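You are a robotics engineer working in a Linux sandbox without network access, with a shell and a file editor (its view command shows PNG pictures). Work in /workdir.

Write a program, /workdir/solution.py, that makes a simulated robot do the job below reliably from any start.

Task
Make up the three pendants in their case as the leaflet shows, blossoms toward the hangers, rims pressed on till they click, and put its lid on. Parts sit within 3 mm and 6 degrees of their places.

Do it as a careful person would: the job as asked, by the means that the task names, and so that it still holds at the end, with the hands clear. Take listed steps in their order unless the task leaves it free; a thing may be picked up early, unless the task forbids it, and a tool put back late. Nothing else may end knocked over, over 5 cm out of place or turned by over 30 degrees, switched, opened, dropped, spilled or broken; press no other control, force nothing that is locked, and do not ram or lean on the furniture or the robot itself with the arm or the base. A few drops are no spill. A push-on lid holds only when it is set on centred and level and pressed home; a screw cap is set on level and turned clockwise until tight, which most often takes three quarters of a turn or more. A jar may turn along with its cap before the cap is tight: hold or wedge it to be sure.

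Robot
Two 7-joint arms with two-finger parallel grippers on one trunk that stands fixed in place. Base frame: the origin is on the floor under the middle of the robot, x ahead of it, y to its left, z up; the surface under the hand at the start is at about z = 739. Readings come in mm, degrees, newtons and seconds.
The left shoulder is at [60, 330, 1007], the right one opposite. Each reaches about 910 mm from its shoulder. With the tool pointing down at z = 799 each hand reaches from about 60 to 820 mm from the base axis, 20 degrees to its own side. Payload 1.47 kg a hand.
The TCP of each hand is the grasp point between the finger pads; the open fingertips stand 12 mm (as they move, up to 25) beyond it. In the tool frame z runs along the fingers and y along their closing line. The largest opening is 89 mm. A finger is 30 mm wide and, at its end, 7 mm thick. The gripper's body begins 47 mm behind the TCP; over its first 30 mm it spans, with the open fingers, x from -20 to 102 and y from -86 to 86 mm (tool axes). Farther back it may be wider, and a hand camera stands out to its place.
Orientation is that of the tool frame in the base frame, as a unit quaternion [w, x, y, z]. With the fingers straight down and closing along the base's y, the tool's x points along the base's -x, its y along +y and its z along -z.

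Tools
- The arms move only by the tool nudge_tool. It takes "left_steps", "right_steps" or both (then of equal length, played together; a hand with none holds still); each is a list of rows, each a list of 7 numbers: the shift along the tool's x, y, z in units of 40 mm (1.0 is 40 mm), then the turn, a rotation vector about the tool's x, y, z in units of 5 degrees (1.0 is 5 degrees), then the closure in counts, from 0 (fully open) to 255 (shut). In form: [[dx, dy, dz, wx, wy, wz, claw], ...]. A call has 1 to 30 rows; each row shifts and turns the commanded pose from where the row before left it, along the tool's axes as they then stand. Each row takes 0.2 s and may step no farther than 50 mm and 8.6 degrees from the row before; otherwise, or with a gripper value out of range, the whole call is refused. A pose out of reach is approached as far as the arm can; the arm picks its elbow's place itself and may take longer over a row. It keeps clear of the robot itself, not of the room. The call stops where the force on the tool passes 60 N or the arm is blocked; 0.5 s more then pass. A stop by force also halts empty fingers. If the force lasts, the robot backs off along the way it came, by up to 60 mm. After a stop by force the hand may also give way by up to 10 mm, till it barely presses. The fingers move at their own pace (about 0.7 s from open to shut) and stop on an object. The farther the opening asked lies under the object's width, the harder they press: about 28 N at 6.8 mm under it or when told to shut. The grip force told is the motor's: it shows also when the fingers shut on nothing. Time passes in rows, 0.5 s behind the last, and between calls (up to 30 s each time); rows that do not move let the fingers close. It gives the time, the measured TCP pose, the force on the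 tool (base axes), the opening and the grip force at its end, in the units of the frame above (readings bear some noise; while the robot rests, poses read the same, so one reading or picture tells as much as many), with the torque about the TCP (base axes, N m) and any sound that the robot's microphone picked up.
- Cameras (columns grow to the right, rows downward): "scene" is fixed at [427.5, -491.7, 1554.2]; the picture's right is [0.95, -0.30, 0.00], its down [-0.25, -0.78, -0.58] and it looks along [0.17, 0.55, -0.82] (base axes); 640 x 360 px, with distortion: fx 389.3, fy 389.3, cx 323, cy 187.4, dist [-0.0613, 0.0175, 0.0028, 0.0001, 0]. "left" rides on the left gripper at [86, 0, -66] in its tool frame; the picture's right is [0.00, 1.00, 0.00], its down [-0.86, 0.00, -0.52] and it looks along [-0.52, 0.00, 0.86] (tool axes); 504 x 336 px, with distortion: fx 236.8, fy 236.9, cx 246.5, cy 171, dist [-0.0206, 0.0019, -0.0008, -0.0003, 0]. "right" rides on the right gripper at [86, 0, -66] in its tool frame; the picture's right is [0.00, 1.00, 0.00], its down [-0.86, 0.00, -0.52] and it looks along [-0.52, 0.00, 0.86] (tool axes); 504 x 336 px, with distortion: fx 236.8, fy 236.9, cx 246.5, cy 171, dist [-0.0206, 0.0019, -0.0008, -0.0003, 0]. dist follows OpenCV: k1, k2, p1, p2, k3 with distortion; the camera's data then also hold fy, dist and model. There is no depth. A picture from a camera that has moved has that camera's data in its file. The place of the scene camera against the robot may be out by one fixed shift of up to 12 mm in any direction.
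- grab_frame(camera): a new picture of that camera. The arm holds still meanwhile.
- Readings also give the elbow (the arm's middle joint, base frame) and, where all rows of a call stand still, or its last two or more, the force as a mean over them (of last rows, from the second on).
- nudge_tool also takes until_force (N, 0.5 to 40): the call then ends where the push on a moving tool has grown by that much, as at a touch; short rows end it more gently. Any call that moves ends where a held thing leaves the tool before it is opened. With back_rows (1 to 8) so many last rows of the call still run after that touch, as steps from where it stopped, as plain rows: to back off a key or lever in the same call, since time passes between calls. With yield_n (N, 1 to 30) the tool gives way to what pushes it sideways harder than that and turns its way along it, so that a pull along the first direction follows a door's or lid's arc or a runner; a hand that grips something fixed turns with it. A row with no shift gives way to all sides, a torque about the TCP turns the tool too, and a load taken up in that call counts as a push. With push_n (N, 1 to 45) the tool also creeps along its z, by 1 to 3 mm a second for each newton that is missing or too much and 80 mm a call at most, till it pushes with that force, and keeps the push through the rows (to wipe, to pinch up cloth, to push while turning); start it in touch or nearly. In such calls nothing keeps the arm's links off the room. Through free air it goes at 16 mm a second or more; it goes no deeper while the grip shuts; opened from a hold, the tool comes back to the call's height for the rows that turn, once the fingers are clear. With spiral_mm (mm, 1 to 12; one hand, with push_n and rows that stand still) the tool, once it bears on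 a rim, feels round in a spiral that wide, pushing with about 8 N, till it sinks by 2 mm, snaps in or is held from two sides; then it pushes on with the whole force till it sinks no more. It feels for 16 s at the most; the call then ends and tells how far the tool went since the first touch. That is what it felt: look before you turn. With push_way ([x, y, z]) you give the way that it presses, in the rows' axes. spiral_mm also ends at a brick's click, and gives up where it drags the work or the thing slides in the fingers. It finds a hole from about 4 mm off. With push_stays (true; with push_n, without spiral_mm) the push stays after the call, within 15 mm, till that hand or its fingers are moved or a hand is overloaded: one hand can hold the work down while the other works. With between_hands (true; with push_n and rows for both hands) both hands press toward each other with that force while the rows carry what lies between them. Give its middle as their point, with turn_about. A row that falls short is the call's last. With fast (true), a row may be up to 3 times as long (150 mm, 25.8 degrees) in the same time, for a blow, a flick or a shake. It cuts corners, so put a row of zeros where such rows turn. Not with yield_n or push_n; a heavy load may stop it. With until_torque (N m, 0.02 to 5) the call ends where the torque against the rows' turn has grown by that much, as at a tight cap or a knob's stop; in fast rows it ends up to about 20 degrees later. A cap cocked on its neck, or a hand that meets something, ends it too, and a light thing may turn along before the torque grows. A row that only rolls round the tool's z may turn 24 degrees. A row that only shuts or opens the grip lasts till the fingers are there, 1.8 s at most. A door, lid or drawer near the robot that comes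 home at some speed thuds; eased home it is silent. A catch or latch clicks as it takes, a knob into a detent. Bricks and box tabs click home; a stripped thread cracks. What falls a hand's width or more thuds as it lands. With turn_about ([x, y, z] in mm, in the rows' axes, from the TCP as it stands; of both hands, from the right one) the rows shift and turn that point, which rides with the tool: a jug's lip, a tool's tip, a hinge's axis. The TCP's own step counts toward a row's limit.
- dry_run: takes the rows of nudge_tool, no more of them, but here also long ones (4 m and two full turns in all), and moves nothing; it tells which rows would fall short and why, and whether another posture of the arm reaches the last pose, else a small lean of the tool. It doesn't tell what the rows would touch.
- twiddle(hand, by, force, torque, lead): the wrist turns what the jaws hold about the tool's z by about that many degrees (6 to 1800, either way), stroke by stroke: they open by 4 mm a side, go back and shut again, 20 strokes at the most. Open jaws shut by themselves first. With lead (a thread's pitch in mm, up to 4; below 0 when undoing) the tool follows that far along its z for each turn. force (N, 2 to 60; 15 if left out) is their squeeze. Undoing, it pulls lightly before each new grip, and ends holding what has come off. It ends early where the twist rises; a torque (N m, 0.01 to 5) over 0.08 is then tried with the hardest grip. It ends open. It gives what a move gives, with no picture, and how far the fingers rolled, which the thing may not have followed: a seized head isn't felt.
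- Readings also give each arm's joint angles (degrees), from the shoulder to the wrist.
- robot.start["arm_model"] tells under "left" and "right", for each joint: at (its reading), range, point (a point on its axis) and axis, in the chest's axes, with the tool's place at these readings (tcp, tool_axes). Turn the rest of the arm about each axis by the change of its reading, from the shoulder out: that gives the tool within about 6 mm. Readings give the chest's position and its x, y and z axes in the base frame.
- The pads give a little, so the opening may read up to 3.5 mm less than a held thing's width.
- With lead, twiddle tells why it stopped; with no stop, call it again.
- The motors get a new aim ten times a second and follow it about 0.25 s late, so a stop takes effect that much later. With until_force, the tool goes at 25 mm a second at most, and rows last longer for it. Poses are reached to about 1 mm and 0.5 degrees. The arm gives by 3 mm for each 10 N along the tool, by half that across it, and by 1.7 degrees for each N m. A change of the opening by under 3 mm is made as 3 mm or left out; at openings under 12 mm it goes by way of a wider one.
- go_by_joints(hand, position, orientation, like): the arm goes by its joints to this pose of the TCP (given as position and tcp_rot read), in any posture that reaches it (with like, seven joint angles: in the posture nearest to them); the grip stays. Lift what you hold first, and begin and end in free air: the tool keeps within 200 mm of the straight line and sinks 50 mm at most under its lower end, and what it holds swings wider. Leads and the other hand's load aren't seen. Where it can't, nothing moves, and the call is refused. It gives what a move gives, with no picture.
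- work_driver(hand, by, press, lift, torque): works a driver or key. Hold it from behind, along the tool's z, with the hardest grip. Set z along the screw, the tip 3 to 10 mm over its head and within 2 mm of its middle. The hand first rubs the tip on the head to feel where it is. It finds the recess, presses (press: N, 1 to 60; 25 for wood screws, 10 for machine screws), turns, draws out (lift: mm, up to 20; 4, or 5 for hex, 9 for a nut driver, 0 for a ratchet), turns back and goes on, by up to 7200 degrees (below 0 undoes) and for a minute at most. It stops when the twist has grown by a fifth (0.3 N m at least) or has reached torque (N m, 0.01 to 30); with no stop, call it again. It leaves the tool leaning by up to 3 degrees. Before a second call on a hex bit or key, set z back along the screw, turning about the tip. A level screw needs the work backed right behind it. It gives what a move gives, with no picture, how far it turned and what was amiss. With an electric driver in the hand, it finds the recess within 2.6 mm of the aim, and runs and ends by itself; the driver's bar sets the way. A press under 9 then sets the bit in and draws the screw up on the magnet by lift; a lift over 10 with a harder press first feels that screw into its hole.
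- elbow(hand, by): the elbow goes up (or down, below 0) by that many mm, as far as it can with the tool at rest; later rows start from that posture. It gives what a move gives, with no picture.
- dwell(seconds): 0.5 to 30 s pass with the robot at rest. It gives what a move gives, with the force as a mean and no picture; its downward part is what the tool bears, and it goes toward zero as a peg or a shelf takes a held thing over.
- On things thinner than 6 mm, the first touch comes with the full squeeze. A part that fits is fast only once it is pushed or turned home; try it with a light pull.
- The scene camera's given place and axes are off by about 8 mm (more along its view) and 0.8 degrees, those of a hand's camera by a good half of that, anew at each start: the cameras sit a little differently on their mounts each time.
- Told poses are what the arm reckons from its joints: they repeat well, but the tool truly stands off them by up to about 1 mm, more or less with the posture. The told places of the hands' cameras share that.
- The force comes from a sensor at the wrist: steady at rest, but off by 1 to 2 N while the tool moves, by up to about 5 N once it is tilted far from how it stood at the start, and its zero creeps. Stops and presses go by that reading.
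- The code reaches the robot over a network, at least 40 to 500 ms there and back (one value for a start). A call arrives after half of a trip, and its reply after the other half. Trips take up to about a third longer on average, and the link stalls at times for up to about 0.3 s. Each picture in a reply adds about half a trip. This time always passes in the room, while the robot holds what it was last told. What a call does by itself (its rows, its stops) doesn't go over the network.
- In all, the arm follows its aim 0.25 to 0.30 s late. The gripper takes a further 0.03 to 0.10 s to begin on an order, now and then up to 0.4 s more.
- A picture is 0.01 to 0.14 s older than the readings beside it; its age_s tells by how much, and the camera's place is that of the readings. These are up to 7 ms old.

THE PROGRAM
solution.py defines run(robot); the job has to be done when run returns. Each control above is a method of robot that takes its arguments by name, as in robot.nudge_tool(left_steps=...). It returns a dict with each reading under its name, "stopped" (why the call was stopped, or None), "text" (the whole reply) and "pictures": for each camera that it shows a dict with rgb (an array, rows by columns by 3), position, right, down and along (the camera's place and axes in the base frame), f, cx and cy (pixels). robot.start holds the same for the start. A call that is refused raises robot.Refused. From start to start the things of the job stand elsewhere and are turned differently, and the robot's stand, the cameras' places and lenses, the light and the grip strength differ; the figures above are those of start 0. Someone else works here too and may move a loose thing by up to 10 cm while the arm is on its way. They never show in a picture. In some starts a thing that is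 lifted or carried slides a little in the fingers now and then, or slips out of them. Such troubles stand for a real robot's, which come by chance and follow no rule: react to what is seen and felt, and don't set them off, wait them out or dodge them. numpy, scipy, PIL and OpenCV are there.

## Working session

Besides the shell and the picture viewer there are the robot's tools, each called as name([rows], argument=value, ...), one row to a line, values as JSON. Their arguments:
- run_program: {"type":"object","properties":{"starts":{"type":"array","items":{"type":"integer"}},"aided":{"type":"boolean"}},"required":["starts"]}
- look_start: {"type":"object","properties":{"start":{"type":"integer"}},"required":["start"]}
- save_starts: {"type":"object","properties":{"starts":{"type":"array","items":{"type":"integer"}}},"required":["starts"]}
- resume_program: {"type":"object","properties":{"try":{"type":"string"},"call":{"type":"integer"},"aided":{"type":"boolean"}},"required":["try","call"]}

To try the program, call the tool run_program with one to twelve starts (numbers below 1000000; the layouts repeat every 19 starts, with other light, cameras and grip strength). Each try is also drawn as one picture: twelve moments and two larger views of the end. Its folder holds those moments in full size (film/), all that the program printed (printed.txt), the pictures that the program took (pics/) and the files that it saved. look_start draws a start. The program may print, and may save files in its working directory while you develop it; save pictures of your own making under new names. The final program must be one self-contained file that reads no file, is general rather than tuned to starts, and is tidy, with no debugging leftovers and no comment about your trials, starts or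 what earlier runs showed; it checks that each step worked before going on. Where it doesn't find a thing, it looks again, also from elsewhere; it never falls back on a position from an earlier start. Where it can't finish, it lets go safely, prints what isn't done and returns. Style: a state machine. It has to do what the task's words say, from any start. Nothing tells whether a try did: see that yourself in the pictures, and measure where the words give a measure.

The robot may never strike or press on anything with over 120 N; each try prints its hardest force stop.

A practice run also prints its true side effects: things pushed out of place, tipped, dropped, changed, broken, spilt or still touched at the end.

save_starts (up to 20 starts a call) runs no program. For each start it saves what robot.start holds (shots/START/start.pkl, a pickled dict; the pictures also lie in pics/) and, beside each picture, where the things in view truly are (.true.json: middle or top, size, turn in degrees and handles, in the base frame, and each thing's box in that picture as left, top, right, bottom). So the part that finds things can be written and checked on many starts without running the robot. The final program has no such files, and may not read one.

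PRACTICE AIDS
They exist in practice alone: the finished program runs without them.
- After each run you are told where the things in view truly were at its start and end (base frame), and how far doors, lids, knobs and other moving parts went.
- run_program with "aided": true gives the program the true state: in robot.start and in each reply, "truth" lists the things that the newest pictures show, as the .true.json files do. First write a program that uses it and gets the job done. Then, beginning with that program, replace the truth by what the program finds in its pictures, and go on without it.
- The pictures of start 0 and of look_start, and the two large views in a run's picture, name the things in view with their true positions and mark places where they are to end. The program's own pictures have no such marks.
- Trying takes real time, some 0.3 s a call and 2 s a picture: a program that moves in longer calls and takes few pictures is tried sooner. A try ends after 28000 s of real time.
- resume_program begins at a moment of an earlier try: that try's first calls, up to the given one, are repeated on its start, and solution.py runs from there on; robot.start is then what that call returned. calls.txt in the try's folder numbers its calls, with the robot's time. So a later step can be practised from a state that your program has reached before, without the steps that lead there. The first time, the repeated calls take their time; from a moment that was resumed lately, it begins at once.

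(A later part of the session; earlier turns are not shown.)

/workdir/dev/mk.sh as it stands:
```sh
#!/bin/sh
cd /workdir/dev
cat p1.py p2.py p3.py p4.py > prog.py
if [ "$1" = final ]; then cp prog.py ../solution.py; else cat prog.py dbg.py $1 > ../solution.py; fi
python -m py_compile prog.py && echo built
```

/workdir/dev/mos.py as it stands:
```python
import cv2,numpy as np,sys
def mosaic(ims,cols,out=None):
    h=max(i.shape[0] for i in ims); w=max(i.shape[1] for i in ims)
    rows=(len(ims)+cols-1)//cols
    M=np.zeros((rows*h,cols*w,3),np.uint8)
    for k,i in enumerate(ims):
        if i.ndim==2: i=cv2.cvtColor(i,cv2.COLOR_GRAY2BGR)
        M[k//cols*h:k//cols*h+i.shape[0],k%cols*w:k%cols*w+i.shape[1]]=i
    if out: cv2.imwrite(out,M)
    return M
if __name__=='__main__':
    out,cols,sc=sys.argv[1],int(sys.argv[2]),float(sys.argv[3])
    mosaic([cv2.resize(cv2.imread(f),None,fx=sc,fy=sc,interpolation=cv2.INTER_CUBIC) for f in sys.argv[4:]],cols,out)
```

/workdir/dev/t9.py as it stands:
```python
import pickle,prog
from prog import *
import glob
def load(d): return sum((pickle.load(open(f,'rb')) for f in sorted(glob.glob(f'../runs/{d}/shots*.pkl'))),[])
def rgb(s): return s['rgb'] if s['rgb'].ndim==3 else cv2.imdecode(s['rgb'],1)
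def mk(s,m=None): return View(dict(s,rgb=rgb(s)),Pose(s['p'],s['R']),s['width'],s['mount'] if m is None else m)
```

run_program(starts=[200,201,202,203,204,205])

```text
start 200: the program ran to its end; ended at 541 s after 298 calls; force stops 0; side effects: none; picture: runs/028_start200/film.png
truly, at the start (base frame, mm): pendant case middle [554.0, -8.0, 754.0], turned -18.0 degrees; oval brass setting middle [789.0, 223.0, 746.0], turned -116.0 degrees; oval picture glass middle [592.0, -198.0, 748.0], turned 62.0 degrees; round brass setting middle [439.0, -202.0, 746.0], turned 141.0 degrees; round picture glass middle [544.0, 259.0, 748.0], turned 110.0 degrees; square brass setting middle [409.0, 122.0, 746.0], turned 2.0 degrees; square picture glass middle [671.0, 284.0, 748.0], turned 115.0 degrees; glazed case lid middle [796.0, 4.0, 765.0], turned 100.0 degrees; oval bronze rim middle [748.0, -221.0, 747.0], turned 143.0 degrees; round bronze rim middle [638.0, -292.0, 747.0], turned -150.0 degrees; square bronze rim middle [688.0, 175.0, 747.0], turned -85.0 degrees; purple painted pane middle [628.0, -423.0, 792.0], turned -85.0 degrees; blue painted pane middle [670.0, -420.0, 792.0], turned -85.0 degrees; red painted pane middle [711.0, -416.0, 792.0], turned -85.0 degrees; pane rack middle [690.0, -418.0, 755.0], turned -85.0 degrees; red tape gun middle [613.0, 496.0, 771.0], turned 10.0 degrees
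truly, at the end (base frame, mm): pendant case middle [554.0, -8.0, 754.0], turned -18.0 degrees; oval brass setting middle [492.0, 13.0, 767.0], turned -19.0 degrees; oval picture glass middle [490.0, 7.0, 772.0], turned -19.0 degrees; round brass setting middle [554.0, -7.0, 767.0], turned -19.0 degrees; round picture glass middle [552.0, -13.0, 772.0], turned -17.0 degrees; square brass setting middle [616.0, -28.0, 767.0], turned -18.0 degrees; square picture glass middle [613.0, -33.0, 772.0], turned -18.0 degrees; glazed case lid middle [553.0, -8.0, 780.0], turned 162.0 degrees; oval bronze rim middle [490.0, 7.0, 772.0], turned 161.0 degrees; round bronze rim middle [552.0, -13.0, 772.0], turned -168.0 degrees; square bronze rim middle [614.0, -33.0, 772.0], turned -108.0 degrees; brown carton back bottom flap middle [472.0, 697.0, 753.0], turned to 0.0 degrees (shut 90.0, open 0.0); purple painted pane middle [628.0, -423.0, 792.0], turned -85.0 degrees; red tape gun middle [613.0, 496.0, 771.0], turned 10.0 degrees; brown carton right wall middle [563.0, 675.0, 746.0], turned to 2.0 degrees (shut 90.0, open 0.0); blue painted pane middle [670.0, -420.0, 792.0], turned -85.0 degrees
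truly, parts that move: brown carton right bottom flap turns from 90 (shut) to 0 (open) degrees: -0 at the start, -0 to -0 on the way, -0 at the end; brown carton back bottom flap turns from 90 (shut) to 0 (open) degrees: 0 at the start, 0 to 0 on the way, 0 at the end; brown carton right wall turns from 90 (shut) to 0 (open) degrees: 2 at the start, 2 to 2 on the way, 2 at the end; brown carton right top flap turns from 90 (shut) to 0 (open) degrees: -0 at the start, -0 to -0 on the way, -0 at the end
The pendants are made up and the lid is on.

start 201: the program ran to its end; ended at 753 s after 391 calls; force stops 0; side effects: none; picture: runs/028_start201/film.png
truly, at the start (base frame, mm): pendant case middle [499.0, 64.0, 759.0], turned 5.0 degrees; oval brass setting middle [530.0, 315.0, 750.0], turned -127.0 degrees; oval picture glass middle [574.0, -108.0, 752.0], turned -161.0 degrees; round brass setting middle [486.0, -107.0, 750.0], turned 26.0 degrees; round picture glass middle [440.0, 208.0, 752.0], turned 98.0 degrees; square brass setting middle [726.0, 154.0, 750.0], turned 176.0 degrees; square picture glass middle [580.0, 242.0, 752.0], turned 27.0 degrees; glazed case lid middle [733.0, -13.0, 770.0], turned -85.0 degrees; oval bronze rim middle [624.0, -226.0, 751.0], turned 176.0 degrees; round bronze rim middle [752.0, -214.0, 751.0], turned -102.0 degrees; square bronze rim middle [660.0, 332.0, 751.0], turned 159.0 degrees; purple painted pane middle [529.0, -400.0, 794.0], turned -92.0 degrees; blue painted pane middle [569.0, -402.0, 794.0], turned -92.0 degrees; red painted pane middle [608.0, -403.0, 794.0], turned -92.0 degrees; pane rack middle [589.0, -402.0, 758.0], turned -92.0 degrees; yellow painted pane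 middle [648.0, -405.0, 794.0], turned -92.0 degrees
truly, at the end (base frame, mm): pendant case middle [499.0, 63.0, 759.0], turned 4.0 degrees; oval brass setting middle [431.0, 59.0, 772.0], turned 4.0 degrees; oval picture glass middle [432.0, 53.0, 777.0], turned 4.0 degrees; round brass setting middle [499.0, 65.0, 772.0], turned 3.0 degrees; round picture glass middle [499.0, 59.0, 777.0], turned 4.0 degrees; square brass setting middle [567.0, 69.0, 772.0], turned 5.0 degrees; square picture glass middle [568.0, 62.0, 777.0], turned 5.0 degrees; glazed case lid middle [499.0, 63.0, 785.0], turned 4.0 degrees; oval bronze rim middle [431.0, 53.0, 777.0], turned -176.0 degrees; round bronze rim middle [499.0, 58.0, 777.0], turned -130.0 degrees; square bronze rim middle [568.0, 63.0, 777.0], turned -85.0 degrees; blue painted pane middle [569.0, -402.0, 794.0], turned -92.0 degrees; red painted pane middle [608.0, -403.0, 794.0], turned -92.0 degrees; pane rack middle [589.0, -402.0, 758.0], turned -92.0 degrees; lantern base middle [587.0, -567.0, 808.0], turned -92.0 degrees; yellow painted pane middle [648.0, -405.0, 794.0], turned -92.0 degrees
truly, parts that move: brown carton back bottom flap turns from 90 (shut) to 0 (open) degrees: 0 at the start, 0 to 0 on the way, 0 at the end; brown carton back wall turns from 90 (shut) to 0 (open) degrees: 178 at the start, 178 to 178 on the way, 178 at the end
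aim: something slipped out of the left hand
aim: something slipped out of the right hand
hunt: the oval glass is not where it was lost
The pendants are made up and the lid is on.

start 202: the program ran to its end; ended at 595 s after 322 calls; force stops 0; side effects: none; picture: runs/028_start202/film.png
truly, at the start (base frame, mm): pendant case middle [577.0, 4.0, 760.0], turned 98.0 degrees; oval brass setting middle [401.0, -50.0, 751.0], turned 57.0 degrees; oval picture glass middle [368.0, -153.0, 753.0], turned 17.0 degrees; round brass setting middle [480.0, -158.0, 751.0], turned -116.0 degrees; round picture glass middle [732.0, -122.0, 753.0], turned 66.0 degrees; square brass setting middle [673.0, 251.0, 751.0], turned 52.0 degrees; square picture glass middle [605.0, 186.0, 753.0], turned 140.0 degrees; glazed case lid middle [766.0, 153.0, 770.0], turned 81.0 degrees; oval bronze rim middle [629.0, -184.0, 751.0], turned -99.0 degrees; round bronze rim middle [645.0, -257.0, 751.0], turned -84.0 degrees; square bronze rim middle [539.0, 198.0, 751.0], turned -37.0 degrees; purple painted pane middle [516.0, -457.0, 797.0], turned -94.0 degrees; blue painted pane middle [558.0, -460.0, 797.0], turned -94.0 degrees; red painted pane middle [599.0, -463.0, 797.0], turned -94.0 degrees; pane rack middle [579.0, -462.0, 760.0], turned -94.0 degrees; yellow painted pane middle [641.0, -466.0, 797.0], turned -94.0 degrees
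truly, at the end (base frame, mm): pendant case middle [578.0, 5.0, 760.0], turned 98.0 degrees; oval brass setting middle [587.0, -62.0, 772.0], turned 98.0 degrees; oval picture glass middle [593.0, -61.0, 778.0], turned 97.0 degrees; round brass setting middle [576.0, 5.0, 772.0], turned 98.0 degrees; round picture glass middle [582.0, 6.0, 778.0], turned 98.0 degrees; square brass setting middle [568.0, 71.0, 772.0], turned 98.0 degrees; square picture glass middle [574.0, 72.0, 778.0], turned 98.0 degrees; glazed case lid middle [578.0, 4.0, 786.0], turned 98.0 degrees; oval bronze rim middle [593.0, -61.0, 777.0], turned -82.0 degrees; round bronze rim middle [582.0, 5.0, 777.0], turned -46.0 degrees; square bronze rim middle [574.0, 72.0, 777.0], turned 8.0 degrees; purple painted pane middle [516.0, -457.0, 797.0], turned -94.0 degrees; blue painted pane middle [558.0, -460.0, 797.0], turned -94.0 degrees; red painted pane middle [599.0, -463.0, 797.0], turned -94.0 degrees; pane rack middle [579.0, -462.0, 760.0], turned -94.0 degrees; yellow painted pane middle [641.0, -466.0, 797.0], turned -94.0 degrees
truly, parts that move: brown carton right bottom flap turns from 90 (shut) to 0 (open) degrees: -0 at the start, -0 to -0 on the way, -0 at the end
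check: the oval glass does not seem to sit in its place
The pendants are made up and the lid is on.

start 203: the program ran to its end; ended at 736 s after 398 calls; force stops 0; side effects: none; picture: runs/028_start203/film.png
truly, at the start (base frame, mm): pendant case middle [613.0, 33.0, 746.0], turned -87.0 degrees; oval brass setting middle [742.0, 311.0, 737.0], turned -67.0 degrees; oval picture glass middle [617.0, -136.0, 739.0], turned -60.0 degrees; round brass setting middle [488.0, -48.0, 737.0], turned -101.0 degrees; round picture glass middle [445.0, 284.0, 739.0], turned 61.0 degrees; square brass setting middle [644.0, 266.0, 737.0], turned 74.0 degrees; square picture glass middle [532.0, 252.0, 739.0], turned 8.0 degrees; glazed case lid middle [753.0, -35.0, 757.0], turned 106.0 degrees; oval bronze rim middle [755.0, -219.0, 738.0], turned 98.0 degrees; round bronze rim middle [502.0, -192.0, 738.0], turned -92.0 degrees; square bronze rim middle [518.0, 124.0, 738.0], turned -159.0 degrees; purple painted pane middle [582.0, -386.0, 784.0], turned -90.0 degrees; blue painted pane middle [623.0, -386.0, 784.0], turned -90.0 degrees; red painted pane middle [665.0, -386.0, 784.0], turned -90.0 degrees; pane rack middle [644.0, -386.0, 746.0], turned -90.0 degrees; yellow painted pane middle [707.0, -387.0, 784.0], turned -90.0 degrees
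truly, at the end (base frame, mm): pendant case middle [609.0, 23.0, 746.0], turned -85.0 degrees; oval brass setting middle [604.0, 90.0, 758.0], turned -86.0 degrees; oval picture glass middle [598.0, 90.0, 764.0], turned -88.0 degrees; round brass setting middle [610.0, 24.0, 758.0], turned -85.0 degrees; round picture glass middle [604.0, 24.0, 764.0], turned -85.0 degrees; square picture glass middle [609.0, -43.0, 764.0], turned -83.0 degrees; glazed case lid middle [597.0, 22.0, 775.0], turned 94.0 degrees; oval bronze rim middle [598.0, 89.0, 764.0], turned 93.0 degrees; round bronze rim middle [603.0, 23.0, 764.0], turned -86.0 degrees; square bronze rim middle [610.0, -43.0, 764.0], turned -173.0 degrees; purple painted pane middle [582.0, -386.0, 784.0], turned -90.0 degrees; blue painted pane middle [623.0, -386.0, 784.0], turned -90.0 degrees; red painted pane middle [665.0, -386.0, 784.0], turned -90.0 degrees; pane rack middle [644.0, -386.0, 746.0], turned -90.0 degrees; lantern base middle [649.0, -551.0, 795.0], turned -90.0 degrees; red tape gun middle [648.0, 531.0, 762.0], turned 5.0 degrees
truly, parts that move: brown carton right bottom flap turns from 90 (shut) to 0 (open) degrees: -0 at the start, -0 to -0 on the way, -0 at the end
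aim: something slipped out of the left hand
pick: something slipped out of the right hand
pick: something slipped out of the right hand
insert: the lid did not go down
insert: the lid did not go down
The pendants are made up and the lid is on.

start 204: the program ran to its end; ended at 613 s after 355 calls; force stops 0; side effects: none; picture: runs/028_start204/film.png
truly, at the start (base frame, mm): pendant case middle [592.0, -27.0, 751.0], turned -94.0 degrees; oval brass setting middle [467.0, -7.0, 742.0], turned 132.0 degrees; oval picture glass middle [420.0, -178.0, 744.0], turned 70.0 degrees; round brass setting middle [468.0, -88.0, 742.0], turned -107.0 degrees; round picture glass middle [849.0, 178.0, 744.0], turned -5.0 degrees; square brass setting middle [690.0, 227.0, 742.0], turned 132.0 degrees; square picture glass middle [494.0, 71.0, 744.0], turned 164.0 degrees; glazed case lid middle [753.0, -18.0, 763.0], turned -76.0 degrees; oval bronze rim middle [705.0, -188.0, 743.0], turned -134.0 degrees; round bronze rim middle [628.0, -322.0, 743.0], turned 109.0 degrees; square bronze rim middle [422.0, 180.0, 743.0], turned 176.0 degrees; purple painted pane middle [543.0, -455.0, 788.0], turned -96.0 degrees; blue painted pane middle [583.0, -459.0, 788.0], turned -96.0 degrees; red painted pane middle [624.0, -464.0, 788.0], turned -96.0 degrees; yellow painted pane middle [664.0, -468.0, 788.0], turned -96.0 degrees; pane rack middle [604.0, -462.0, 751.0], turned -96.0 degrees
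truly, at the end (base frame, mm): pendant case middle [592.0, -27.0, 751.0], turned -94.0 degrees; oval brass setting middle [597.0, 42.0, 764.0], turned -94.0 degrees; oval picture glass middle [591.0, 43.0, 770.0], turned -94.0 degrees; round brass setting middle [593.0, -27.0, 764.0], turned -94.0 degrees; round picture glass middle [587.0, -26.0, 770.0], turned -94.0 degrees; square brass setting middle [588.0, -96.0, 764.0], turned -96.0 degrees; square picture glass middle [582.0, -95.0, 770.0], turned -96.0 degrees; glazed case lid middle [592.0, -27.0, 778.0], turned -94.0 degrees; oval bronze rim middle [591.0, 43.0, 770.0], turned -94.0 degrees; round bronze rim middle [586.0, -26.0, 770.0], turned 135.0 degrees; square bronze rim middle [582.0, -95.0, 770.0], turned 174.0 degrees; purple painted pane middle [543.0, -455.0, 788.0], turned -96.0 degrees; blue painted pane middle [583.0, -459.0, 788.0], turned -96.0 degrees; red painted pane middle [624.0, -464.0, 788.0], turned -96.0 degrees; pane rack middle [604.0, -462.0, 751.0], turned -96.0 degrees; lantern base middle [590.0, -626.0, 800.0], turned -96.0 degrees
truly, parts that move: brown carton right bottom flap turns from 90 (shut) to 0 (open) degrees: -0 at the start, -0 to -0 on the way, -0 at the end; brown carton right wall turns from 90 (shut) to 0 (open) degrees: 2 at the start, 2 to 2 on the way, 2 at the end; brown carton right top flap turns from 90 (shut) to 0 (open) degrees: -0 at the start, -0 to -0 on the way, -0 at the end
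look: the square rim is not where it was
insert: the lid did not go down
The pendants are made up and the lid is on.

start 205: the program ran to its end; ended at 559 s after 318 calls; force stops 0; side effects: none; picture: runs/028_start205/film.png
truly, at the start (base frame, mm): pendant case middle [580.0, -11.0, 755.0], turned -80.0 degrees; oval brass setting middle [375.0, 82.0, 747.0], turned -154.0 degrees; oval picture glass middle [716.0, -301.0, 748.0], turned -86.0 degrees; round brass setting middle [457.0, 62.0, 747.0], turned -152.0 degrees; round picture glass middle [600.0, 208.0, 748.0], turned -50.0 degrees; square brass setting middle [689.0, 230.0, 747.0], turned 150.0 degrees; square picture glass middle [485.0, -80.0, 748.0], turned -83.0 degrees; glazed case lid middle [749.0, 47.0, 767.0], turned -79.0 degrees; oval bronze rim middle [622.0, -266.0, 747.0], turned -168.0 degrees; round bronze rim middle [703.0, -193.0, 747.0], turned 78.0 degrees; square bronze rim middle [504.0, 170.0, 747.0], turned -159.0 degrees; purple painted pane middle [594.0, -422.0, 790.0], turned -86.0 degrees; blue painted pane middle [633.0, -419.0, 790.0], turned -86.0 degrees; red painted pane middle [672.0, -416.0, 790.0], turned -86.0 degrees
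truly, at the end (base frame, mm): pendant case middle [581.0, -11.0, 755.0], turned -80.0 degrees; oval brass setting middle [570.0, 58.0, 768.0], turned -81.0 degrees; oval picture glass middle [563.0, 57.0, 774.0], turned -81.0 degrees; round brass setting middle [581.0, -11.0, 768.0], turned -80.0 degrees; round picture glass middle [574.0, -12.0, 774.0], turned -79.0 degrees; square brass setting middle [593.0, -80.0, 768.0], turned -80.0 degrees; square picture glass middle [587.0, -80.0, 774.0], turned -80.0 degrees; glazed case lid middle [581.0, -10.0, 783.0], turned -80.0 degrees; oval bronze rim middle [564.0, 57.0, 774.0], turned 99.0 degrees; round bronze rim middle [574.0, -12.0, 774.0], turned 89.0 degrees; square bronze rim middle [587.0, -81.0, 774.0], turned -170.0 degrees; purple painted pane middle [594.0, -422.0, 790.0], turned -86.0 degrees; red tape gun middle [592.0, 497.0, 771.0], turned 9.0 degrees; blue painted pane middle [633.0, -419.0, 790.0], turned -86.0 degrees; red painted pane middle [672.0, -416.0, 790.0], turned -86.0 degrees; pane rack middle [653.0, -418.0, 754.0], turned -86.0 degrees
truly, parts that move: brown carton right bottom flap turns from 90 (shut) to 0 (open) degrees: -0 at the start, -0 to -0 on the way, -0 at the end; brown carton back bottom flap turns from 90 (shut) to 0 (open) degrees: 0 at the start, 0 to 0 on the way, 0 at the end; brown carton right wall turns from 90 (shut) to 0 (open) degrees: 2 at the start, 2 to 2 on the way, 2 at the end; brown carton right top flap turns from 90 (shut) to 0 (open) degrees: -0 at the start, -0 to -0 on the way, -0 at the end
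look: the round glass is not where it was
The pendants are made up and the lid is on.
```

View /workdir/runs/028_start203/film.png

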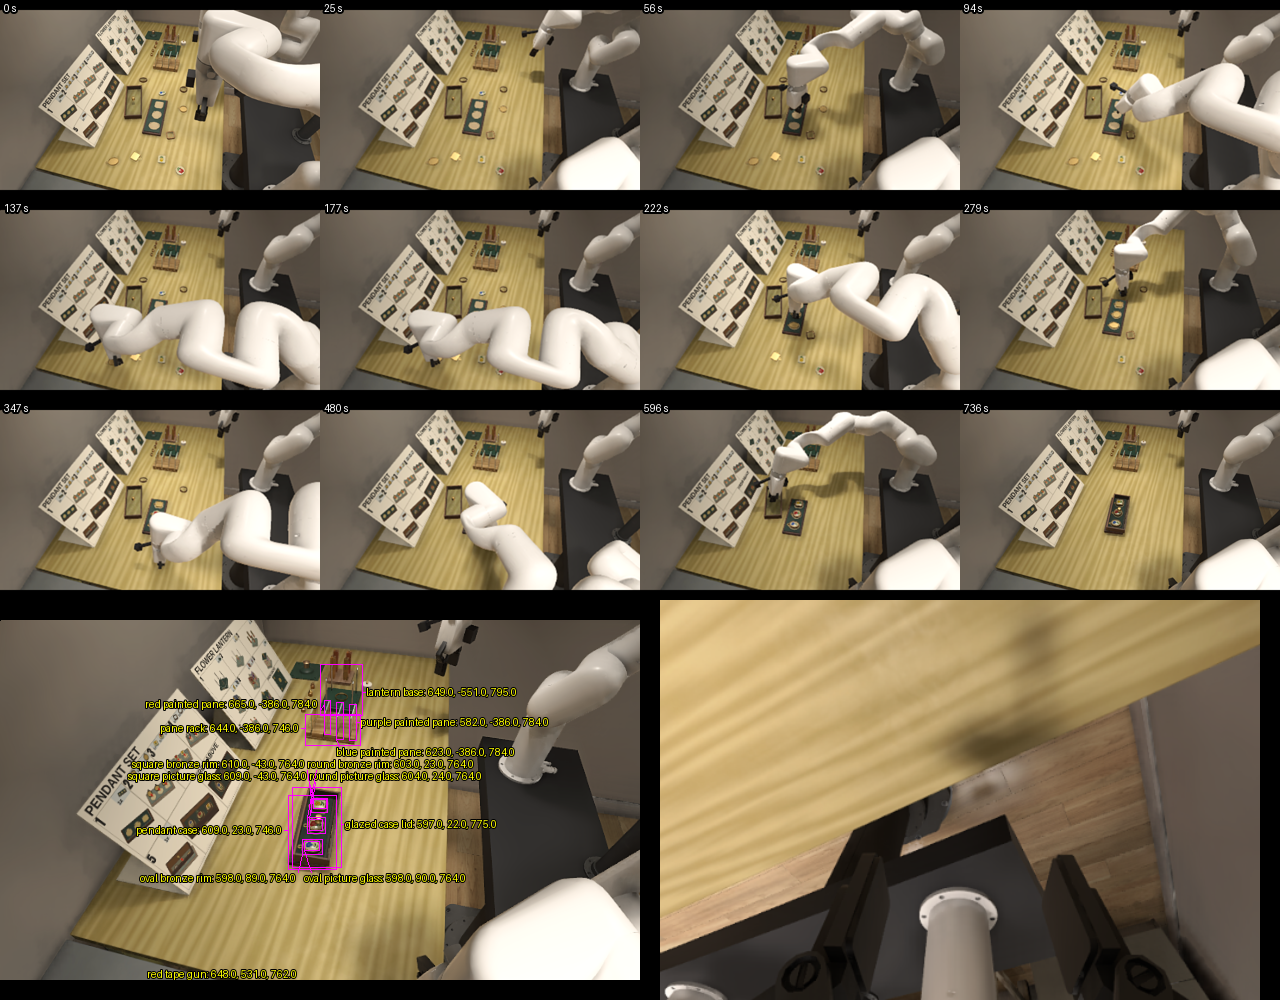

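```bash
cd /workdir/runs/028_start203; ls; ls pics | tail -50 | tr '\n' ' '; tail -125 calls.txt | cut -c1-200
```

```text
calls.txt
film
film.png
pics
printed.txt
solution.py
331_left.json 331_left.png 333_left.json 333_left.png 335_left.json 335_left.png 340_right.json 340_right.png 346_right.json 346_right.png 348_right.json 348_right.png 362_right.json 362_right.png 364_right.json 364_right.png 367_right.json 367_right.png 369_right.json 369_right.png 371_right.json 371_right.png 378_right.json 378_right.png 380_right.json 380_right.png 392_right.json 392_right.png 394_right.json 394_right.png 397_right.json 397_right.png 403_right.json 403_right.png 405_right.json 405_right.png 419_right.json 419_right.png 421_right.json 421_right.png 423_right.json 423_right.png 429_right.json 429_right.png 432_right.json 432_right.png 441_right.json 441_right.png 443_right.json 443_right.png 274 484.3 s nudge_tool
275 487.1 s go_by_joints
276 491.3 s nudge_tool
277 491.4 s grab_frame
278 493.4 s nudge_tool
279 497.3 s nudge_tool
280 498.6 s nudge_tool
281 500.4 s nudge_tool
282 502.0 s nudge_tool
283 503.2 s nudge_tool
284 504.7 s nudge_tool
285 506.3 s nudge_tool
286 509.4 s go_by_joints
287 515.6 s nudge_tool
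288 515.7 s grab_frame
289 519.3 s nudge_tool
290 519.4 s grab_frame
291 522.9 s nudge_tool
292 522.9 s grab_frame
293 527.0 s nudge_tool
294 527.1 s grab_frame
295 531.8 s nudge_tool
296 534.9 s go_by_joints
297 540.0 s nudge_tool
298 540.0 s grab_frame
299 542.0 s nudge_tool
300 545.9 s nudge_tool
301 547.1 s nudge_tool
302 548.3 s nudge_tool
303 549.9 s nudge_tool
304 550.0 s grab_frame
305 552.9 s nudge_tool
306 553.0 s grab_frame
307 555.6 s nudge_tool
308 558.4 s nudge_tool
309 560.2 s nudge_tool
310 563.5 s nudge_tool
311 564.7 s nudge_tool
312 566.1 s nudge_tool
313 567.8 s nudge_tool
314 570.0 s nudge_tool
315 574.6 s nudge_tool
316 575.8 s nudge_tool
317 577.2 s nudge_tool
318 578.6 s nudge_tool
319 578.7 s grab_frame
320 580.2 s nudge_tool
321 580.2 s grab_frame
322 583.2 s nudge_tool
323 584.4 s nudge_tool
324 584.5 s grab_frame
325 585.9 s nudge_tool
326 586.0 s grab_frame
327 589.0 s nudge_tool
328 589.0 s grab_frame
329 590.6 s nudge_tool
330 596.4 s nudge_tool
331 597.6 s nudge_tool
332 599.3 s nudge_tool
333 600.9 s nudge_tool
334 601.0 s grab_frame
335 604.2 s nudge_tool
336 604.3 s grab_frame
337 607.5 s nudge_tool
338 608.9 s nudge_tool
339 610.5 s nudge_tool
340 611.9 s nudge_tool
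341 614.6 s nudge_tool
342 615.8 s nudge_tool
343 618.8 s nudge_tool
344 620.0 s nudge_tool
345 621.4 s nudge_tool
346 624.2 s nudge_tool
347 625.5 s nudge_tool
348 625.5 s grab_frame
349 627.0 s nudge_tool
350 627.1 s grab_frame
351 630.0 s nudge_tool
352 630.0 s grab_frame
353 631.7 s nudge_tool
354 637.7 s nudge_tool
355 639.0 s nudge_tool
356 640.4 s nudge_tool
357 642.0 s nudge_tool
358 642.1 s grab_frame
359 645.3 s nudge_tool
360 645.4 s grab_frame
361 648.6 s nudge_tool
362 651.1 s nudge_tool
363 652.6 s nudge_tool
364 665.3 s nudge_tool
365 666.7 s nudge_tool
366 669.4 s nudge_tool
367 670.6 s nudge_tool
368 674.7 s nudge_tool
369 676.0 s nudge_tool
370 677.5 s nudge_tool
371 680.3 s nudge_tool
372 681.5 s nudge_tool
373 681.6 s grab_frame
374 683.1 s nudge_tool
375 683.1 s grab_frame
376 686.0 s nudge_tool
377 686.1 s grab_frame
378 687.6 s nudge_tool
379 693.8 s nudge_tool
380 695.0 s nudge_tool
381 696.2 s nudge_tool
382 697.9 s nudge_tool
383 697.9 s grab_frame
384 701.2 s nudge_tool
385 701.2 s grab_frame
386 704.5 s nudge_tool
387 707.1 s nudge_tool
388 708.6 s nudge_tool
389 723.8 s nudge_tool
390 726.0 s nudge_tool
391 727.2 s nudge_tool
392 728.7 s nudge_tool
393 729.9 s nudge_tool
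394 730.0 s grab_frame
395 731.4 s nudge_tool
396 731.5 s grab_frame
397 733.0 s nudge_tool
398 735.7 s go_by_joints
```

```bash
cd /workdir/runs/028_start203/pics; python3 -c "
from PIL import Image
n=['371','378','380','397','403','405','423','429','432','441','443']
im=Image.new('RGB',(504*3,336*4))
for i,k in enumerate(n): im.paste(Image.open(k+'_right.png'),(504*(i%3),336*(i//3)))
im.save('/workdir/view/a.png')"; cd /workdir/dev; cat dbg.py; cat li.py; cat sh.py
```

```text
# ======== development instrumentation
import pickle, time, traceback, builtins
LOG = open('log.txt', 'w'); SHOTS = []; TRUTH = {}; CTX = {'state': '', 'job': None, 'calls': 0}
def log(*a):
    LOG.write(' '.join(str(x) for x in a) + '\n'); LOG.flush()
def r1(x, n=1): return np.round(np.asarray(x, float), n).tolist()
def print(*a): builtins.print(*a); log('PRINT', *a)
def tname(t): return 'glazed case lid' if t.kind == 'lid' else f"{t.form} " + dict(setting='brass setting', glass='picture glass', rim='bronze rim')[t.kind]
def terr(t, pose):
    q = TRUTH.get(tname(t))
    if not q or pose is None: return None
    d = pose([0, 6.2 * (t.kind == 'setting'), q['size'][2] / 2]) - q['centre']
    return r1(d[:2]), r1(d[2] if q['tilt'] > 2 else pose.p[2] - q['foot_top_z'][0]), r1(wrap(pose.yaw - q['yaw'], 360 if t.kind in ('setting', 'glass') else t.period or 1e-3)), 'tilt', r1(pose.tilt), q['tilt']
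class Spy:
    def __init__(s, r): s.r, s.start, s.Refused = r, r.start, r.Refused
    def __getattr__(s, n):
        def f(**k):
            o = getattr(s.r, n)(**k); CTX['calls'] += 1
            for t in o.get('truth') or []: TRUTH[t['name']] = t
            if n != 'grab_frame':
                h = k.get('hand') or ('left' if 'left_steps' in k else 'right')
                opt = {a: b for a, b in k.items() if a in ('until_force', 'push_n', 'spiral_mm')}
                known = ('stopped', 'text', 'clock', 'pictures', 'truth', 'chest')
                extra = {a: b for a, b in o.items() if not a.startswith(known + ('left', 'right'))}
                log('   ', CTX['calls'], o['clock'], n[:2], h[0], len(k.get(h + '_steps', [])), opt or '', o[h + '_position'], 'F', o[h + '_wrist_force'], ('T', o[h + '_torque']) if opt else '', 'w', o[h + '_grip_width'], 'q', [round(a) for a in o[h + '_joint angles']], (o['stopped'] or '')[:150], extra or '')
                if o.get('heard'): log('      HEARD', o['heard'])
            return o
        return f
_look = Arm.look
def look(self):
    v = _look(self); j = CTX['job']
    SHOTS.append(dict(v.picture, rgb=cv2.imencode('.png', np.asarray(v.picture['rgb']))[1], tag=CTX['state'], thing=str(j.thing), done=[t.done for t in j.table.things], hand=self.name, p=v.tool.p, R=v.tool.R, width=v.opening, mount=self.mount, held=j.held and (j.held.p, j.held.R), last=j.thing and j.thing.last and (j.thing.last.p, j.thing.last.R), poses=[t.pose and (t.pose.p, t.pose.R) for t in j.table.things], truth=list(TRUTH.values()), z=j.table.z, scale=j.table.scale, case=j.table.case and (j.table.case.p, j.table.case.R)))
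    log('    shot', len(SHOTS) - 1)
    return v
Arm.look = look
_fit = fit
def fit(edges, pose, views, slack, *a, **k):
    s, p = _fit(edges, pose, views, slack, *a, **k)
    import sys
    who = sys._getframe(1).f_code.co_name
    if who == 'locate': who = sys._getframe(2).f_code.co_name
    if who not in ('identify', 'sight_case', '<genexpr>', 'read_face'): log('    fit', who, round(s, 2), r1(p.p, 2), 'yaw', r1(p.yaw), 'tilt', r1(p.tilt), 'moved', r1(p.p - pose.p, 2), r1(wrap(p.yaw - pose.yaw)))
    return s, p
_sight = sight_case
def sight_case(*a):
    s, p = _sight(*a); log('    sight', round(s, 2), r1(p.p), r1(p.yaw)); return s, p
_cal = calibrate
def calibrate(series):
    o = _cal(series); log('    calib', r1(o, 3), [r1(s[0][0].mount, 2) for s in series]); return o
_ident = Table.identify
def identify(self, place, views, radius):
    o = _ident(self, place, views, radius); log('    ident', r1(place, 0), ' '.join('%s%s%2d' % (p.kind[0], p.form[0], 100 * s) for p, (s, _) in zip(self.parts, o))); return o
Table.identify = identify
_th = Table.hunt
def thunt(self, t, *a):
    o = _th(self, t, *a); log('    SCORE hunt', round(o[0], 2), 'over' * o[2], terr(t, o[1])); return o
Table.hunt = thunt
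def wrap_state(name):
    f = getattr(Job, name)
    def g(self):
        CTX['state'], CTX['job'] = name, self; t0 = time.process_time()
        log('==', name, self.thing)
        o = f(self); t = self.thing
        if name == 'find':
            for x in self.table.things: log('    found', x, x.done, terr(x, x.pose))
        if name == 'choose' and o is State.LOOK:
            p = self.plan; log('    plan', t, p.arm.name, 'roll', round(p.arm.roll(t.pose @ p.grip)), 'grip', round(p.grip.yaw), 'tilt', round(p.grip.tilt), 'h', r1(lowest_tip(p.grip, p.width)), 'cost', r1(self.planner.cost(p.arm, t.pose @ p.grip, p.width, [t])), 'turn', p.turn, 'spot', p.spot and r1(p.spot.p, 0), 'FLIP' * p.turn_over)
        if name in ('look', 'check'): log('    ERR', name, t, terr(t, t.pose))
        if name in ('pick', 'aim'): log('    ERR held', t, 'excess', r1(self.arm.opening - self.plan.width), terr(t, self.arm.pose @ self.held), r1(self.held.p, 2))
        if name == 'hunt': log('    HUNT', t, 'h', r1(t.pose.p[2] - self.table.z), 'in case', r1(self.table.case.inverse(t.pose.p)), 'from last', r1(length((t.pose.p - t.last.p)[:2])), 'done', t.done)
        if name == 'check' and t.pose:
            d = self.table.seat(t).turned(self.plan.turn).inverse @ t.pose; log('    REL', r1(d.p), r1(wrap(d.yaw)), 'tilt', r1(d.tilt))
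        if name in ('align', 'finish') and TRUTH.get('pendant case'): log('    YAWS', [int(wrap(TRUTH[tname(x)]['yaw'] - TRUTH['pendant case']['yaw'])) for x in self.table.parts[:6]])
        if name == 'aim': log('    goal', r1(self.goal.p, 2), 'tool', r1((self.goal.turned(self.plan.turn) @ self.held.inverse).p, 2))
        if name == 'check' and TRUTH.get('pendant case') and TRUTH.get(tname(t)):
            c = TRUTH['pendant case']; self.table.case, keep = Pose.level([*c['centre'][:2], c['foot_top_z'][0]], c['yaw']), self.table.case
            log('    TRUE seat-minus-thing', t, terr(t, self.table.seat(t)), TRUTH[tname(t)]['foot_top_z'], 'case', c['centre'], c['yaw']); self.table.case = keep
        if time.process_time() - t0 > 3: log('    cpu', round(time.process_time() - t0, 1))
        return o
    setattr(Job, name, g)
for s_ in State:
    if s_ is not State.END: wrap_state(s_.name.lower())
def run(robot):
    try: Job(Spy(robot)).run()
    except Exception: print(traceback.format_exc()[-900:])
    for k in range(0, len(SHOTS), 80): pickle.dump(SHOTS[k:k + 80], open('shots%d.pkl' % (k // 80), 'wb'))
import sys,glob,re,numpy as np
for f in sorted(glob.glob('/workdir/runs/%s_start*/log.txt'%sys.argv[1])):
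    L=open(f).read().split('\n')
    for i,l in enumerate(L):
        if l.startswith('== insert lid'):
            m=re.search(r'tool (\[.*?\])',L[i-1])
            if not m: continue
            t=np.array(eval(m.group(1))); out=[]
            for k in L[i+1:i+30]:
                m=re.search(r"(until_force': [\d.]+|spiral_mm).*?\} (\[.*?\])",k)
                if m: out.append((m.group(1)[-3:],np.round(np.array(eval(m.group(2)))-t,1).tolist()))
                if 'fit check' in k: out.append(k.split()[2])
                if 'REL' in k: out.append(k.strip())
                if 'TRUE seat' in k: out.append(k[29:75]); break
                if 'PRINT' in k: out.append(k[:40]); break
            print(f.split('/')[3],*out)
import sys
from t9 import *
from mos import mosaic
S=load(sys.argv[1]); ims=[]
for i in sys.argv[3:]:
    s=S[int(i)]; im=rgb(s)[...,::-1].copy(); cv2.putText(im,f"{i} {s['tag']} {s['thing']}",(4,330),0,0.5,(0,255,255),1); ims.append(im)
mosaic(ims,int(sys.argv[2]),'/workdir/view/a.png')
```

View /workdir/view/a.png

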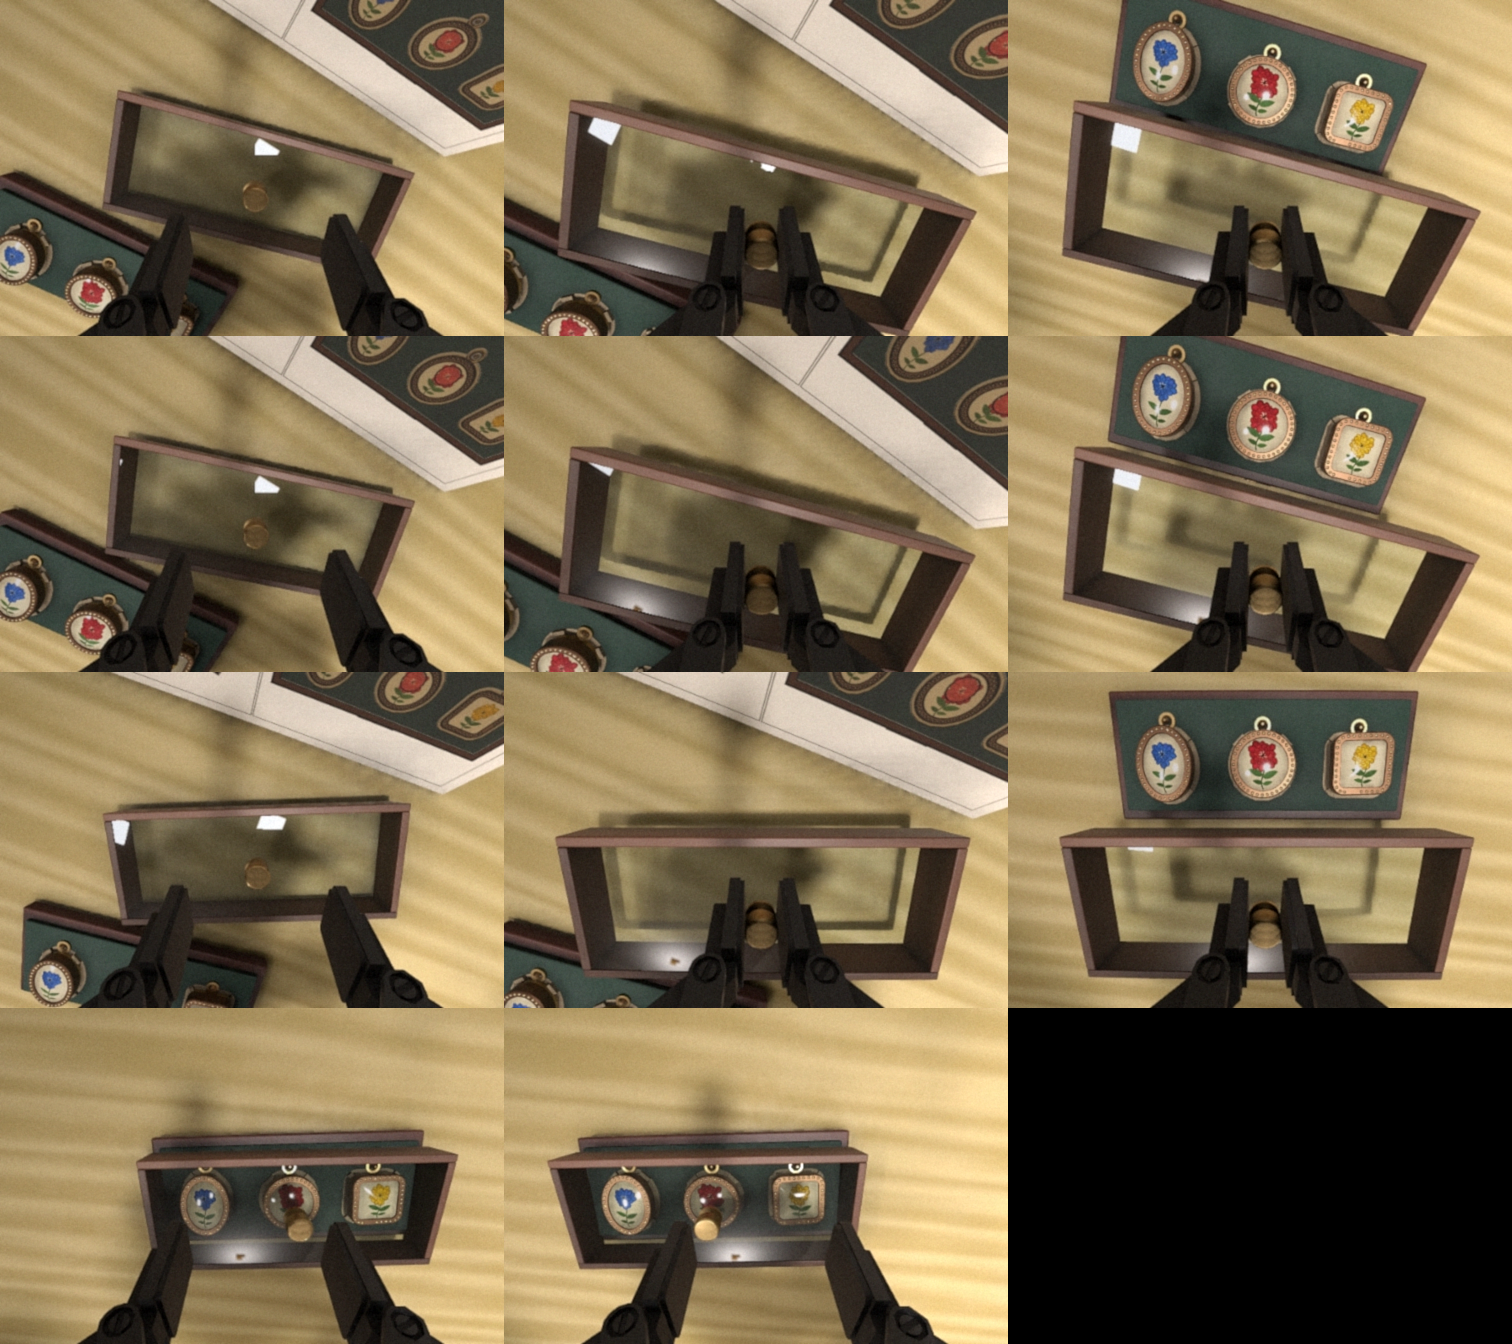

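```bash
cd /workdir/dev; ./mk.sh
```

```text
built
```

run_program(starts=[203,204,202], aided=true)

```text
start 203: the program ran to its end; ended at 589 s after 338 calls; force stops 0; side effects: none; picture: runs/029_start203/film.png
truly, at the start (base frame, mm): pendant case middle [613.0, 33.0, 746.0], turned -87.0 degrees; oval brass setting middle [742.0, 311.0, 737.0], turned -67.0 degrees; oval picture glass middle [617.0, -136.0, 739.0], turned -60.0 degrees; round brass setting middle [488.0, -48.0, 737.0], turned -101.0 degrees; round picture glass middle [445.0, 284.0, 739.0], turned 61.0 degrees; square brass setting middle [644.0, 266.0, 737.0], turned 74.0 degrees; square picture glass middle [532.0, 252.0, 739.0], turned 8.0 degrees; glazed case lid middle [753.0, -35.0, 757.0], turned 106.0 degrees; oval bronze rim middle [755.0, -219.0, 738.0], turned 98.0 degrees; round bronze rim middle [502.0, -192.0, 738.0], turned -92.0 degrees; square bronze rim middle [518.0, 124.0, 738.0], turned -159.0 degrees; purple painted pane middle [582.0, -386.0, 784.0], turned -90.0 degrees; blue painted pane middle [623.0, -386.0, 784.0], turned -90.0 degrees; red painted pane middle [665.0, -386.0, 784.0], turned -90.0 degrees; pane rack middle [644.0, -386.0, 746.0], turned -90.0 degrees; yellow painted pane middle [707.0, -387.0, 784.0], turned -90.0 degrees
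truly, at the end (base frame, mm): pendant case middle [612.0, 33.0, 746.0], turned -87.0 degrees; oval brass setting middle [609.0, 100.0, 758.0], turned -87.0 degrees; oval picture glass middle [603.0, 100.0, 764.0], turned -86.0 degrees; round brass setting middle [613.0, 33.0, 758.0], turned -89.0 degrees; round picture glass middle [606.0, 32.0, 764.0], turned -85.0 degrees; square brass setting middle [617.0, -34.0, 758.0], turned -86.0 degrees; square picture glass middle [611.0, -34.0, 764.0], turned -86.0 degrees; glazed case lid middle [612.0, 33.0, 772.0], turned 93.0 degrees; oval bronze rim middle [603.0, 100.0, 764.0], turned 94.0 degrees; round bronze rim middle [606.0, 33.0, 764.0], turned -87.0 degrees; square bronze rim middle [611.0, -35.0, 764.0], turned -175.0 degrees; purple painted pane middle [582.0, -386.0, 784.0], turned -90.0 degrees; blue painted pane middle [623.0, -386.0, 784.0], turned -90.0 degrees; red painted pane middle [665.0, -386.0, 784.0], turned -90.0 degrees; pane rack middle [644.0, -386.0, 746.0], turned -90.0 degrees; lantern base middle [649.0, -551.0, 795.0], turned -90.0 degrees
truly, parts that move: brown carton right bottom flap turns from 90 (shut) to 0 (open) degrees: -0 at the start, -0 to -0 on the way, -0 at the end
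insert: something slipped out of the left hand
aim: something slipped out of the left hand
check: the square glass does not seem to sit in its place
The pendants are made up and the lid is on.

start 204: the program ran to its end; ended at 1170 s after 702 calls; force stops 0; side effects: none; picture: runs/029_start204/film.png
truly, at the start (base frame, mm): pendant case middle [592.0, -27.0, 751.0], turned -94.0 degrees; oval brass setting middle [467.0, -7.0, 742.0], turned 132.0 degrees; oval picture glass middle [420.0, -178.0, 744.0], turned 70.0 degrees; round brass setting middle [468.0, -88.0, 742.0], turned -107.0 degrees; round picture glass middle [849.0, 178.0, 744.0], turned -5.0 degrees; square brass setting middle [690.0, 227.0, 742.0], turned 132.0 degrees; square picture glass middle [494.0, 71.0, 744.0], turned 164.0 degrees; glazed case lid middle [753.0, -18.0, 763.0], turned -76.0 degrees; oval bronze rim middle [705.0, -188.0, 743.0], turned -134.0 degrees; round bronze rim middle [628.0, -322.0, 743.0], turned 109.0 degrees; square bronze rim middle [422.0, 180.0, 743.0], turned 176.0 degrees; purple painted pane middle [543.0, -455.0, 788.0], turned -96.0 degrees; blue painted pane middle [583.0, -459.0, 788.0], turned -96.0 degrees; red painted pane middle [624.0, -464.0, 788.0], turned -96.0 degrees; yellow painted pane middle [664.0, -468.0, 788.0], turned -96.0 degrees; pane rack middle [604.0, -462.0, 751.0], turned -96.0 degrees
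truly, at the end (base frame, mm): pendant case middle [592.0, -27.0, 751.0], turned -94.0 degrees; oval brass setting middle [598.0, 43.0, 764.0], turned -94.0 degrees; oval picture glass middle [592.0, 43.0, 770.0], turned -94.0 degrees; round brass setting middle [593.0, -27.0, 764.0], turned -93.0 degrees; round picture glass middle [587.0, -26.0, 770.0], turned -94.0 degrees; square brass setting middle [588.0, -96.0, 764.0], turned -93.0 degrees; square picture glass middle [582.0, -95.0, 770.0], turned -92.0 degrees; glazed case lid middle [753.0, -18.0, 763.0], turned -76.0 degrees; oval bronze rim middle [591.0, 43.0, 770.0], turned -94.0 degrees; round bronze rim middle [640.0, -323.0, 743.0], turned 112.0 degrees; square bronze rim middle [582.0, -96.0, 770.0], turned 177.0 degrees; purple painted pane middle [543.0, -455.0, 788.0], turned -96.0 degrees; blue painted pane middle [583.0, -459.0, 788.0], turned -96.0 degrees; red painted pane middle [624.0, -464.0, 788.0], turned -96.0 degrees; pane rack middle [604.0, -462.0, 751.0], turned -96.0 degrees; lantern base middle [590.0, -626.0, 800.0], turned -96.0 degrees
truly, parts that move: brown carton right bottom flap turns from 90 (shut) to 0 (open) degrees: -0 at the start, -0 to -0 on the way, -0 at the end; brown carton right wall turns from 90 (shut) to 0 (open) degrees: 2 at the start, 2 to 2 on the way, 2 at the end; brown carton right top flap turns from 90 (shut) to 0 (open) degrees: -0 at the start, -0 to -0 on the way, -0 at the end
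pick: the round rim does not sit right in the fingers
pick: the round rim does not sit right in the fingers
pick: the round rim does not sit right in the fingers
pick: the fingers did not close on the square rim
pick: the round rim does not sit right in the fingers
pick: the round rim does not sit right in the fingers
pick: the round rim does not sit right in the fingers
pick: the round rim does not sit right in the fingers
pick: the round rim does not sit right in the fingers
pick: the round rim does not sit right in the fingers
pick: the round rim does not sit right in the fingers
pick: the round rim does not sit right in the fingers
pick: the round rim does not sit right in the fingers
pick: the round rim does not sit right in the fingers
pick: the round rim does not sit right in the fingers
pick: the round rim does not sit right in the fingers
pick: the round rim does not sit right in the fingers
pick: the round rim does not sit right in the fingers
pick: the round rim does not sit right in the fingers
pick: the round rim does not sit right in the fingers
pick: the round rim does not sit right in the fingers
pick: the round rim does not sit right in the fingers
pick: the round rim does not sit right in the fingers
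pick: the round rim does not sit right in the fingers
Not done: round rim, lid

start 202: the program ran to its end; ended at 567 s after 333 calls; force stops 0; side effects: none; picture: runs/029_start202/film.png
truly, at the start (base frame, mm): pendant case middle [577.0, 4.0, 760.0], turned 98.0 degrees; oval brass setting middle [401.0, -50.0, 751.0], turned 57.0 degrees; oval picture glass middle [368.0, -153.0, 753.0], turned 17.0 degrees; round brass setting middle [480.0, -158.0, 751.0], turned -116.0 degrees; round picture glass middle [732.0, -122.0, 753.0], turned 66.0 degrees; square brass setting middle [673.0, 251.0, 751.0], turned 52.0 degrees; square picture glass middle [605.0, 186.0, 753.0], turned 140.0 degrees; glazed case lid middle [766.0, 153.0, 770.0], turned 81.0 degrees; oval bronze rim middle [629.0, -184.0, 751.0], turned -99.0 degrees; round bronze rim middle [645.0, -257.0, 751.0], turned -84.0 degrees; square bronze rim middle [539.0, 198.0, 751.0], turned -37.0 degrees; purple painted pane middle [516.0, -457.0, 797.0], turned -94.0 degrees; blue painted pane middle [558.0, -460.0, 797.0], turned -94.0 degrees; red painted pane middle [599.0, -463.0, 797.0], turned -94.0 degrees; pane rack middle [579.0, -462.0, 760.0], turned -94.0 degrees; yellow painted pane middle [641.0, -466.0, 797.0], turned -94.0 degrees
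truly, at the end (base frame, mm): pendant case middle [518.0, 32.0, 760.0], turned 95.0 degrees; oval brass setting middle [523.0, -36.0, 772.0], turned 95.0 degrees; oval picture glass middle [530.0, -36.0, 778.0], turned 96.0 degrees; round brass setting middle [516.0, 32.0, 772.0], turned 96.0 degrees; round picture glass middle [522.0, 33.0, 778.0], turned 94.0 degrees; square brass setting middle [511.0, 100.0, 772.0], turned 95.0 degrees; square picture glass middle [517.0, 100.0, 778.0], turned 95.0 degrees; glazed case lid middle [517.0, 32.0, 786.0], turned 95.0 degrees; oval bronze rim middle [530.0, -35.0, 777.0], turned -85.0 degrees; round bronze rim middle [523.0, 33.0, 777.0], turned -50.0 degrees; square bronze rim middle [517.0, 100.0, 777.0], turned 5.0 degrees; purple painted pane middle [516.0, -457.0, 797.0], turned -94.0 degrees; blue painted pane middle [558.0, -460.0, 797.0], turned -94.0 degrees; red painted pane middle [599.0, -463.0, 797.0], turned -94.0 degrees; pane rack middle [579.0, -462.0, 760.0], turned -94.0 degrees; yellow painted pane middle [641.0, -466.0, 797.0], turned -94.0 degrees
truly, parts that move: brown carton right bottom flap turns from 90 (shut) to 0 (open) degrees: -0 at the start, -0 to -0 on the way, -0 at the end; brown carton back bottom flap turns from 90 (shut) to 0 (open) degrees: 0 at the start, 0 to 0 on the way, 0 at the end; brown carton back wall turns from 90 (shut) to 0 (open) degrees: 178 at the start, 178 to 178 on the way, 178 at the end
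calibrate: the case is not where it was
The pendants are made up and the lid is on.
```

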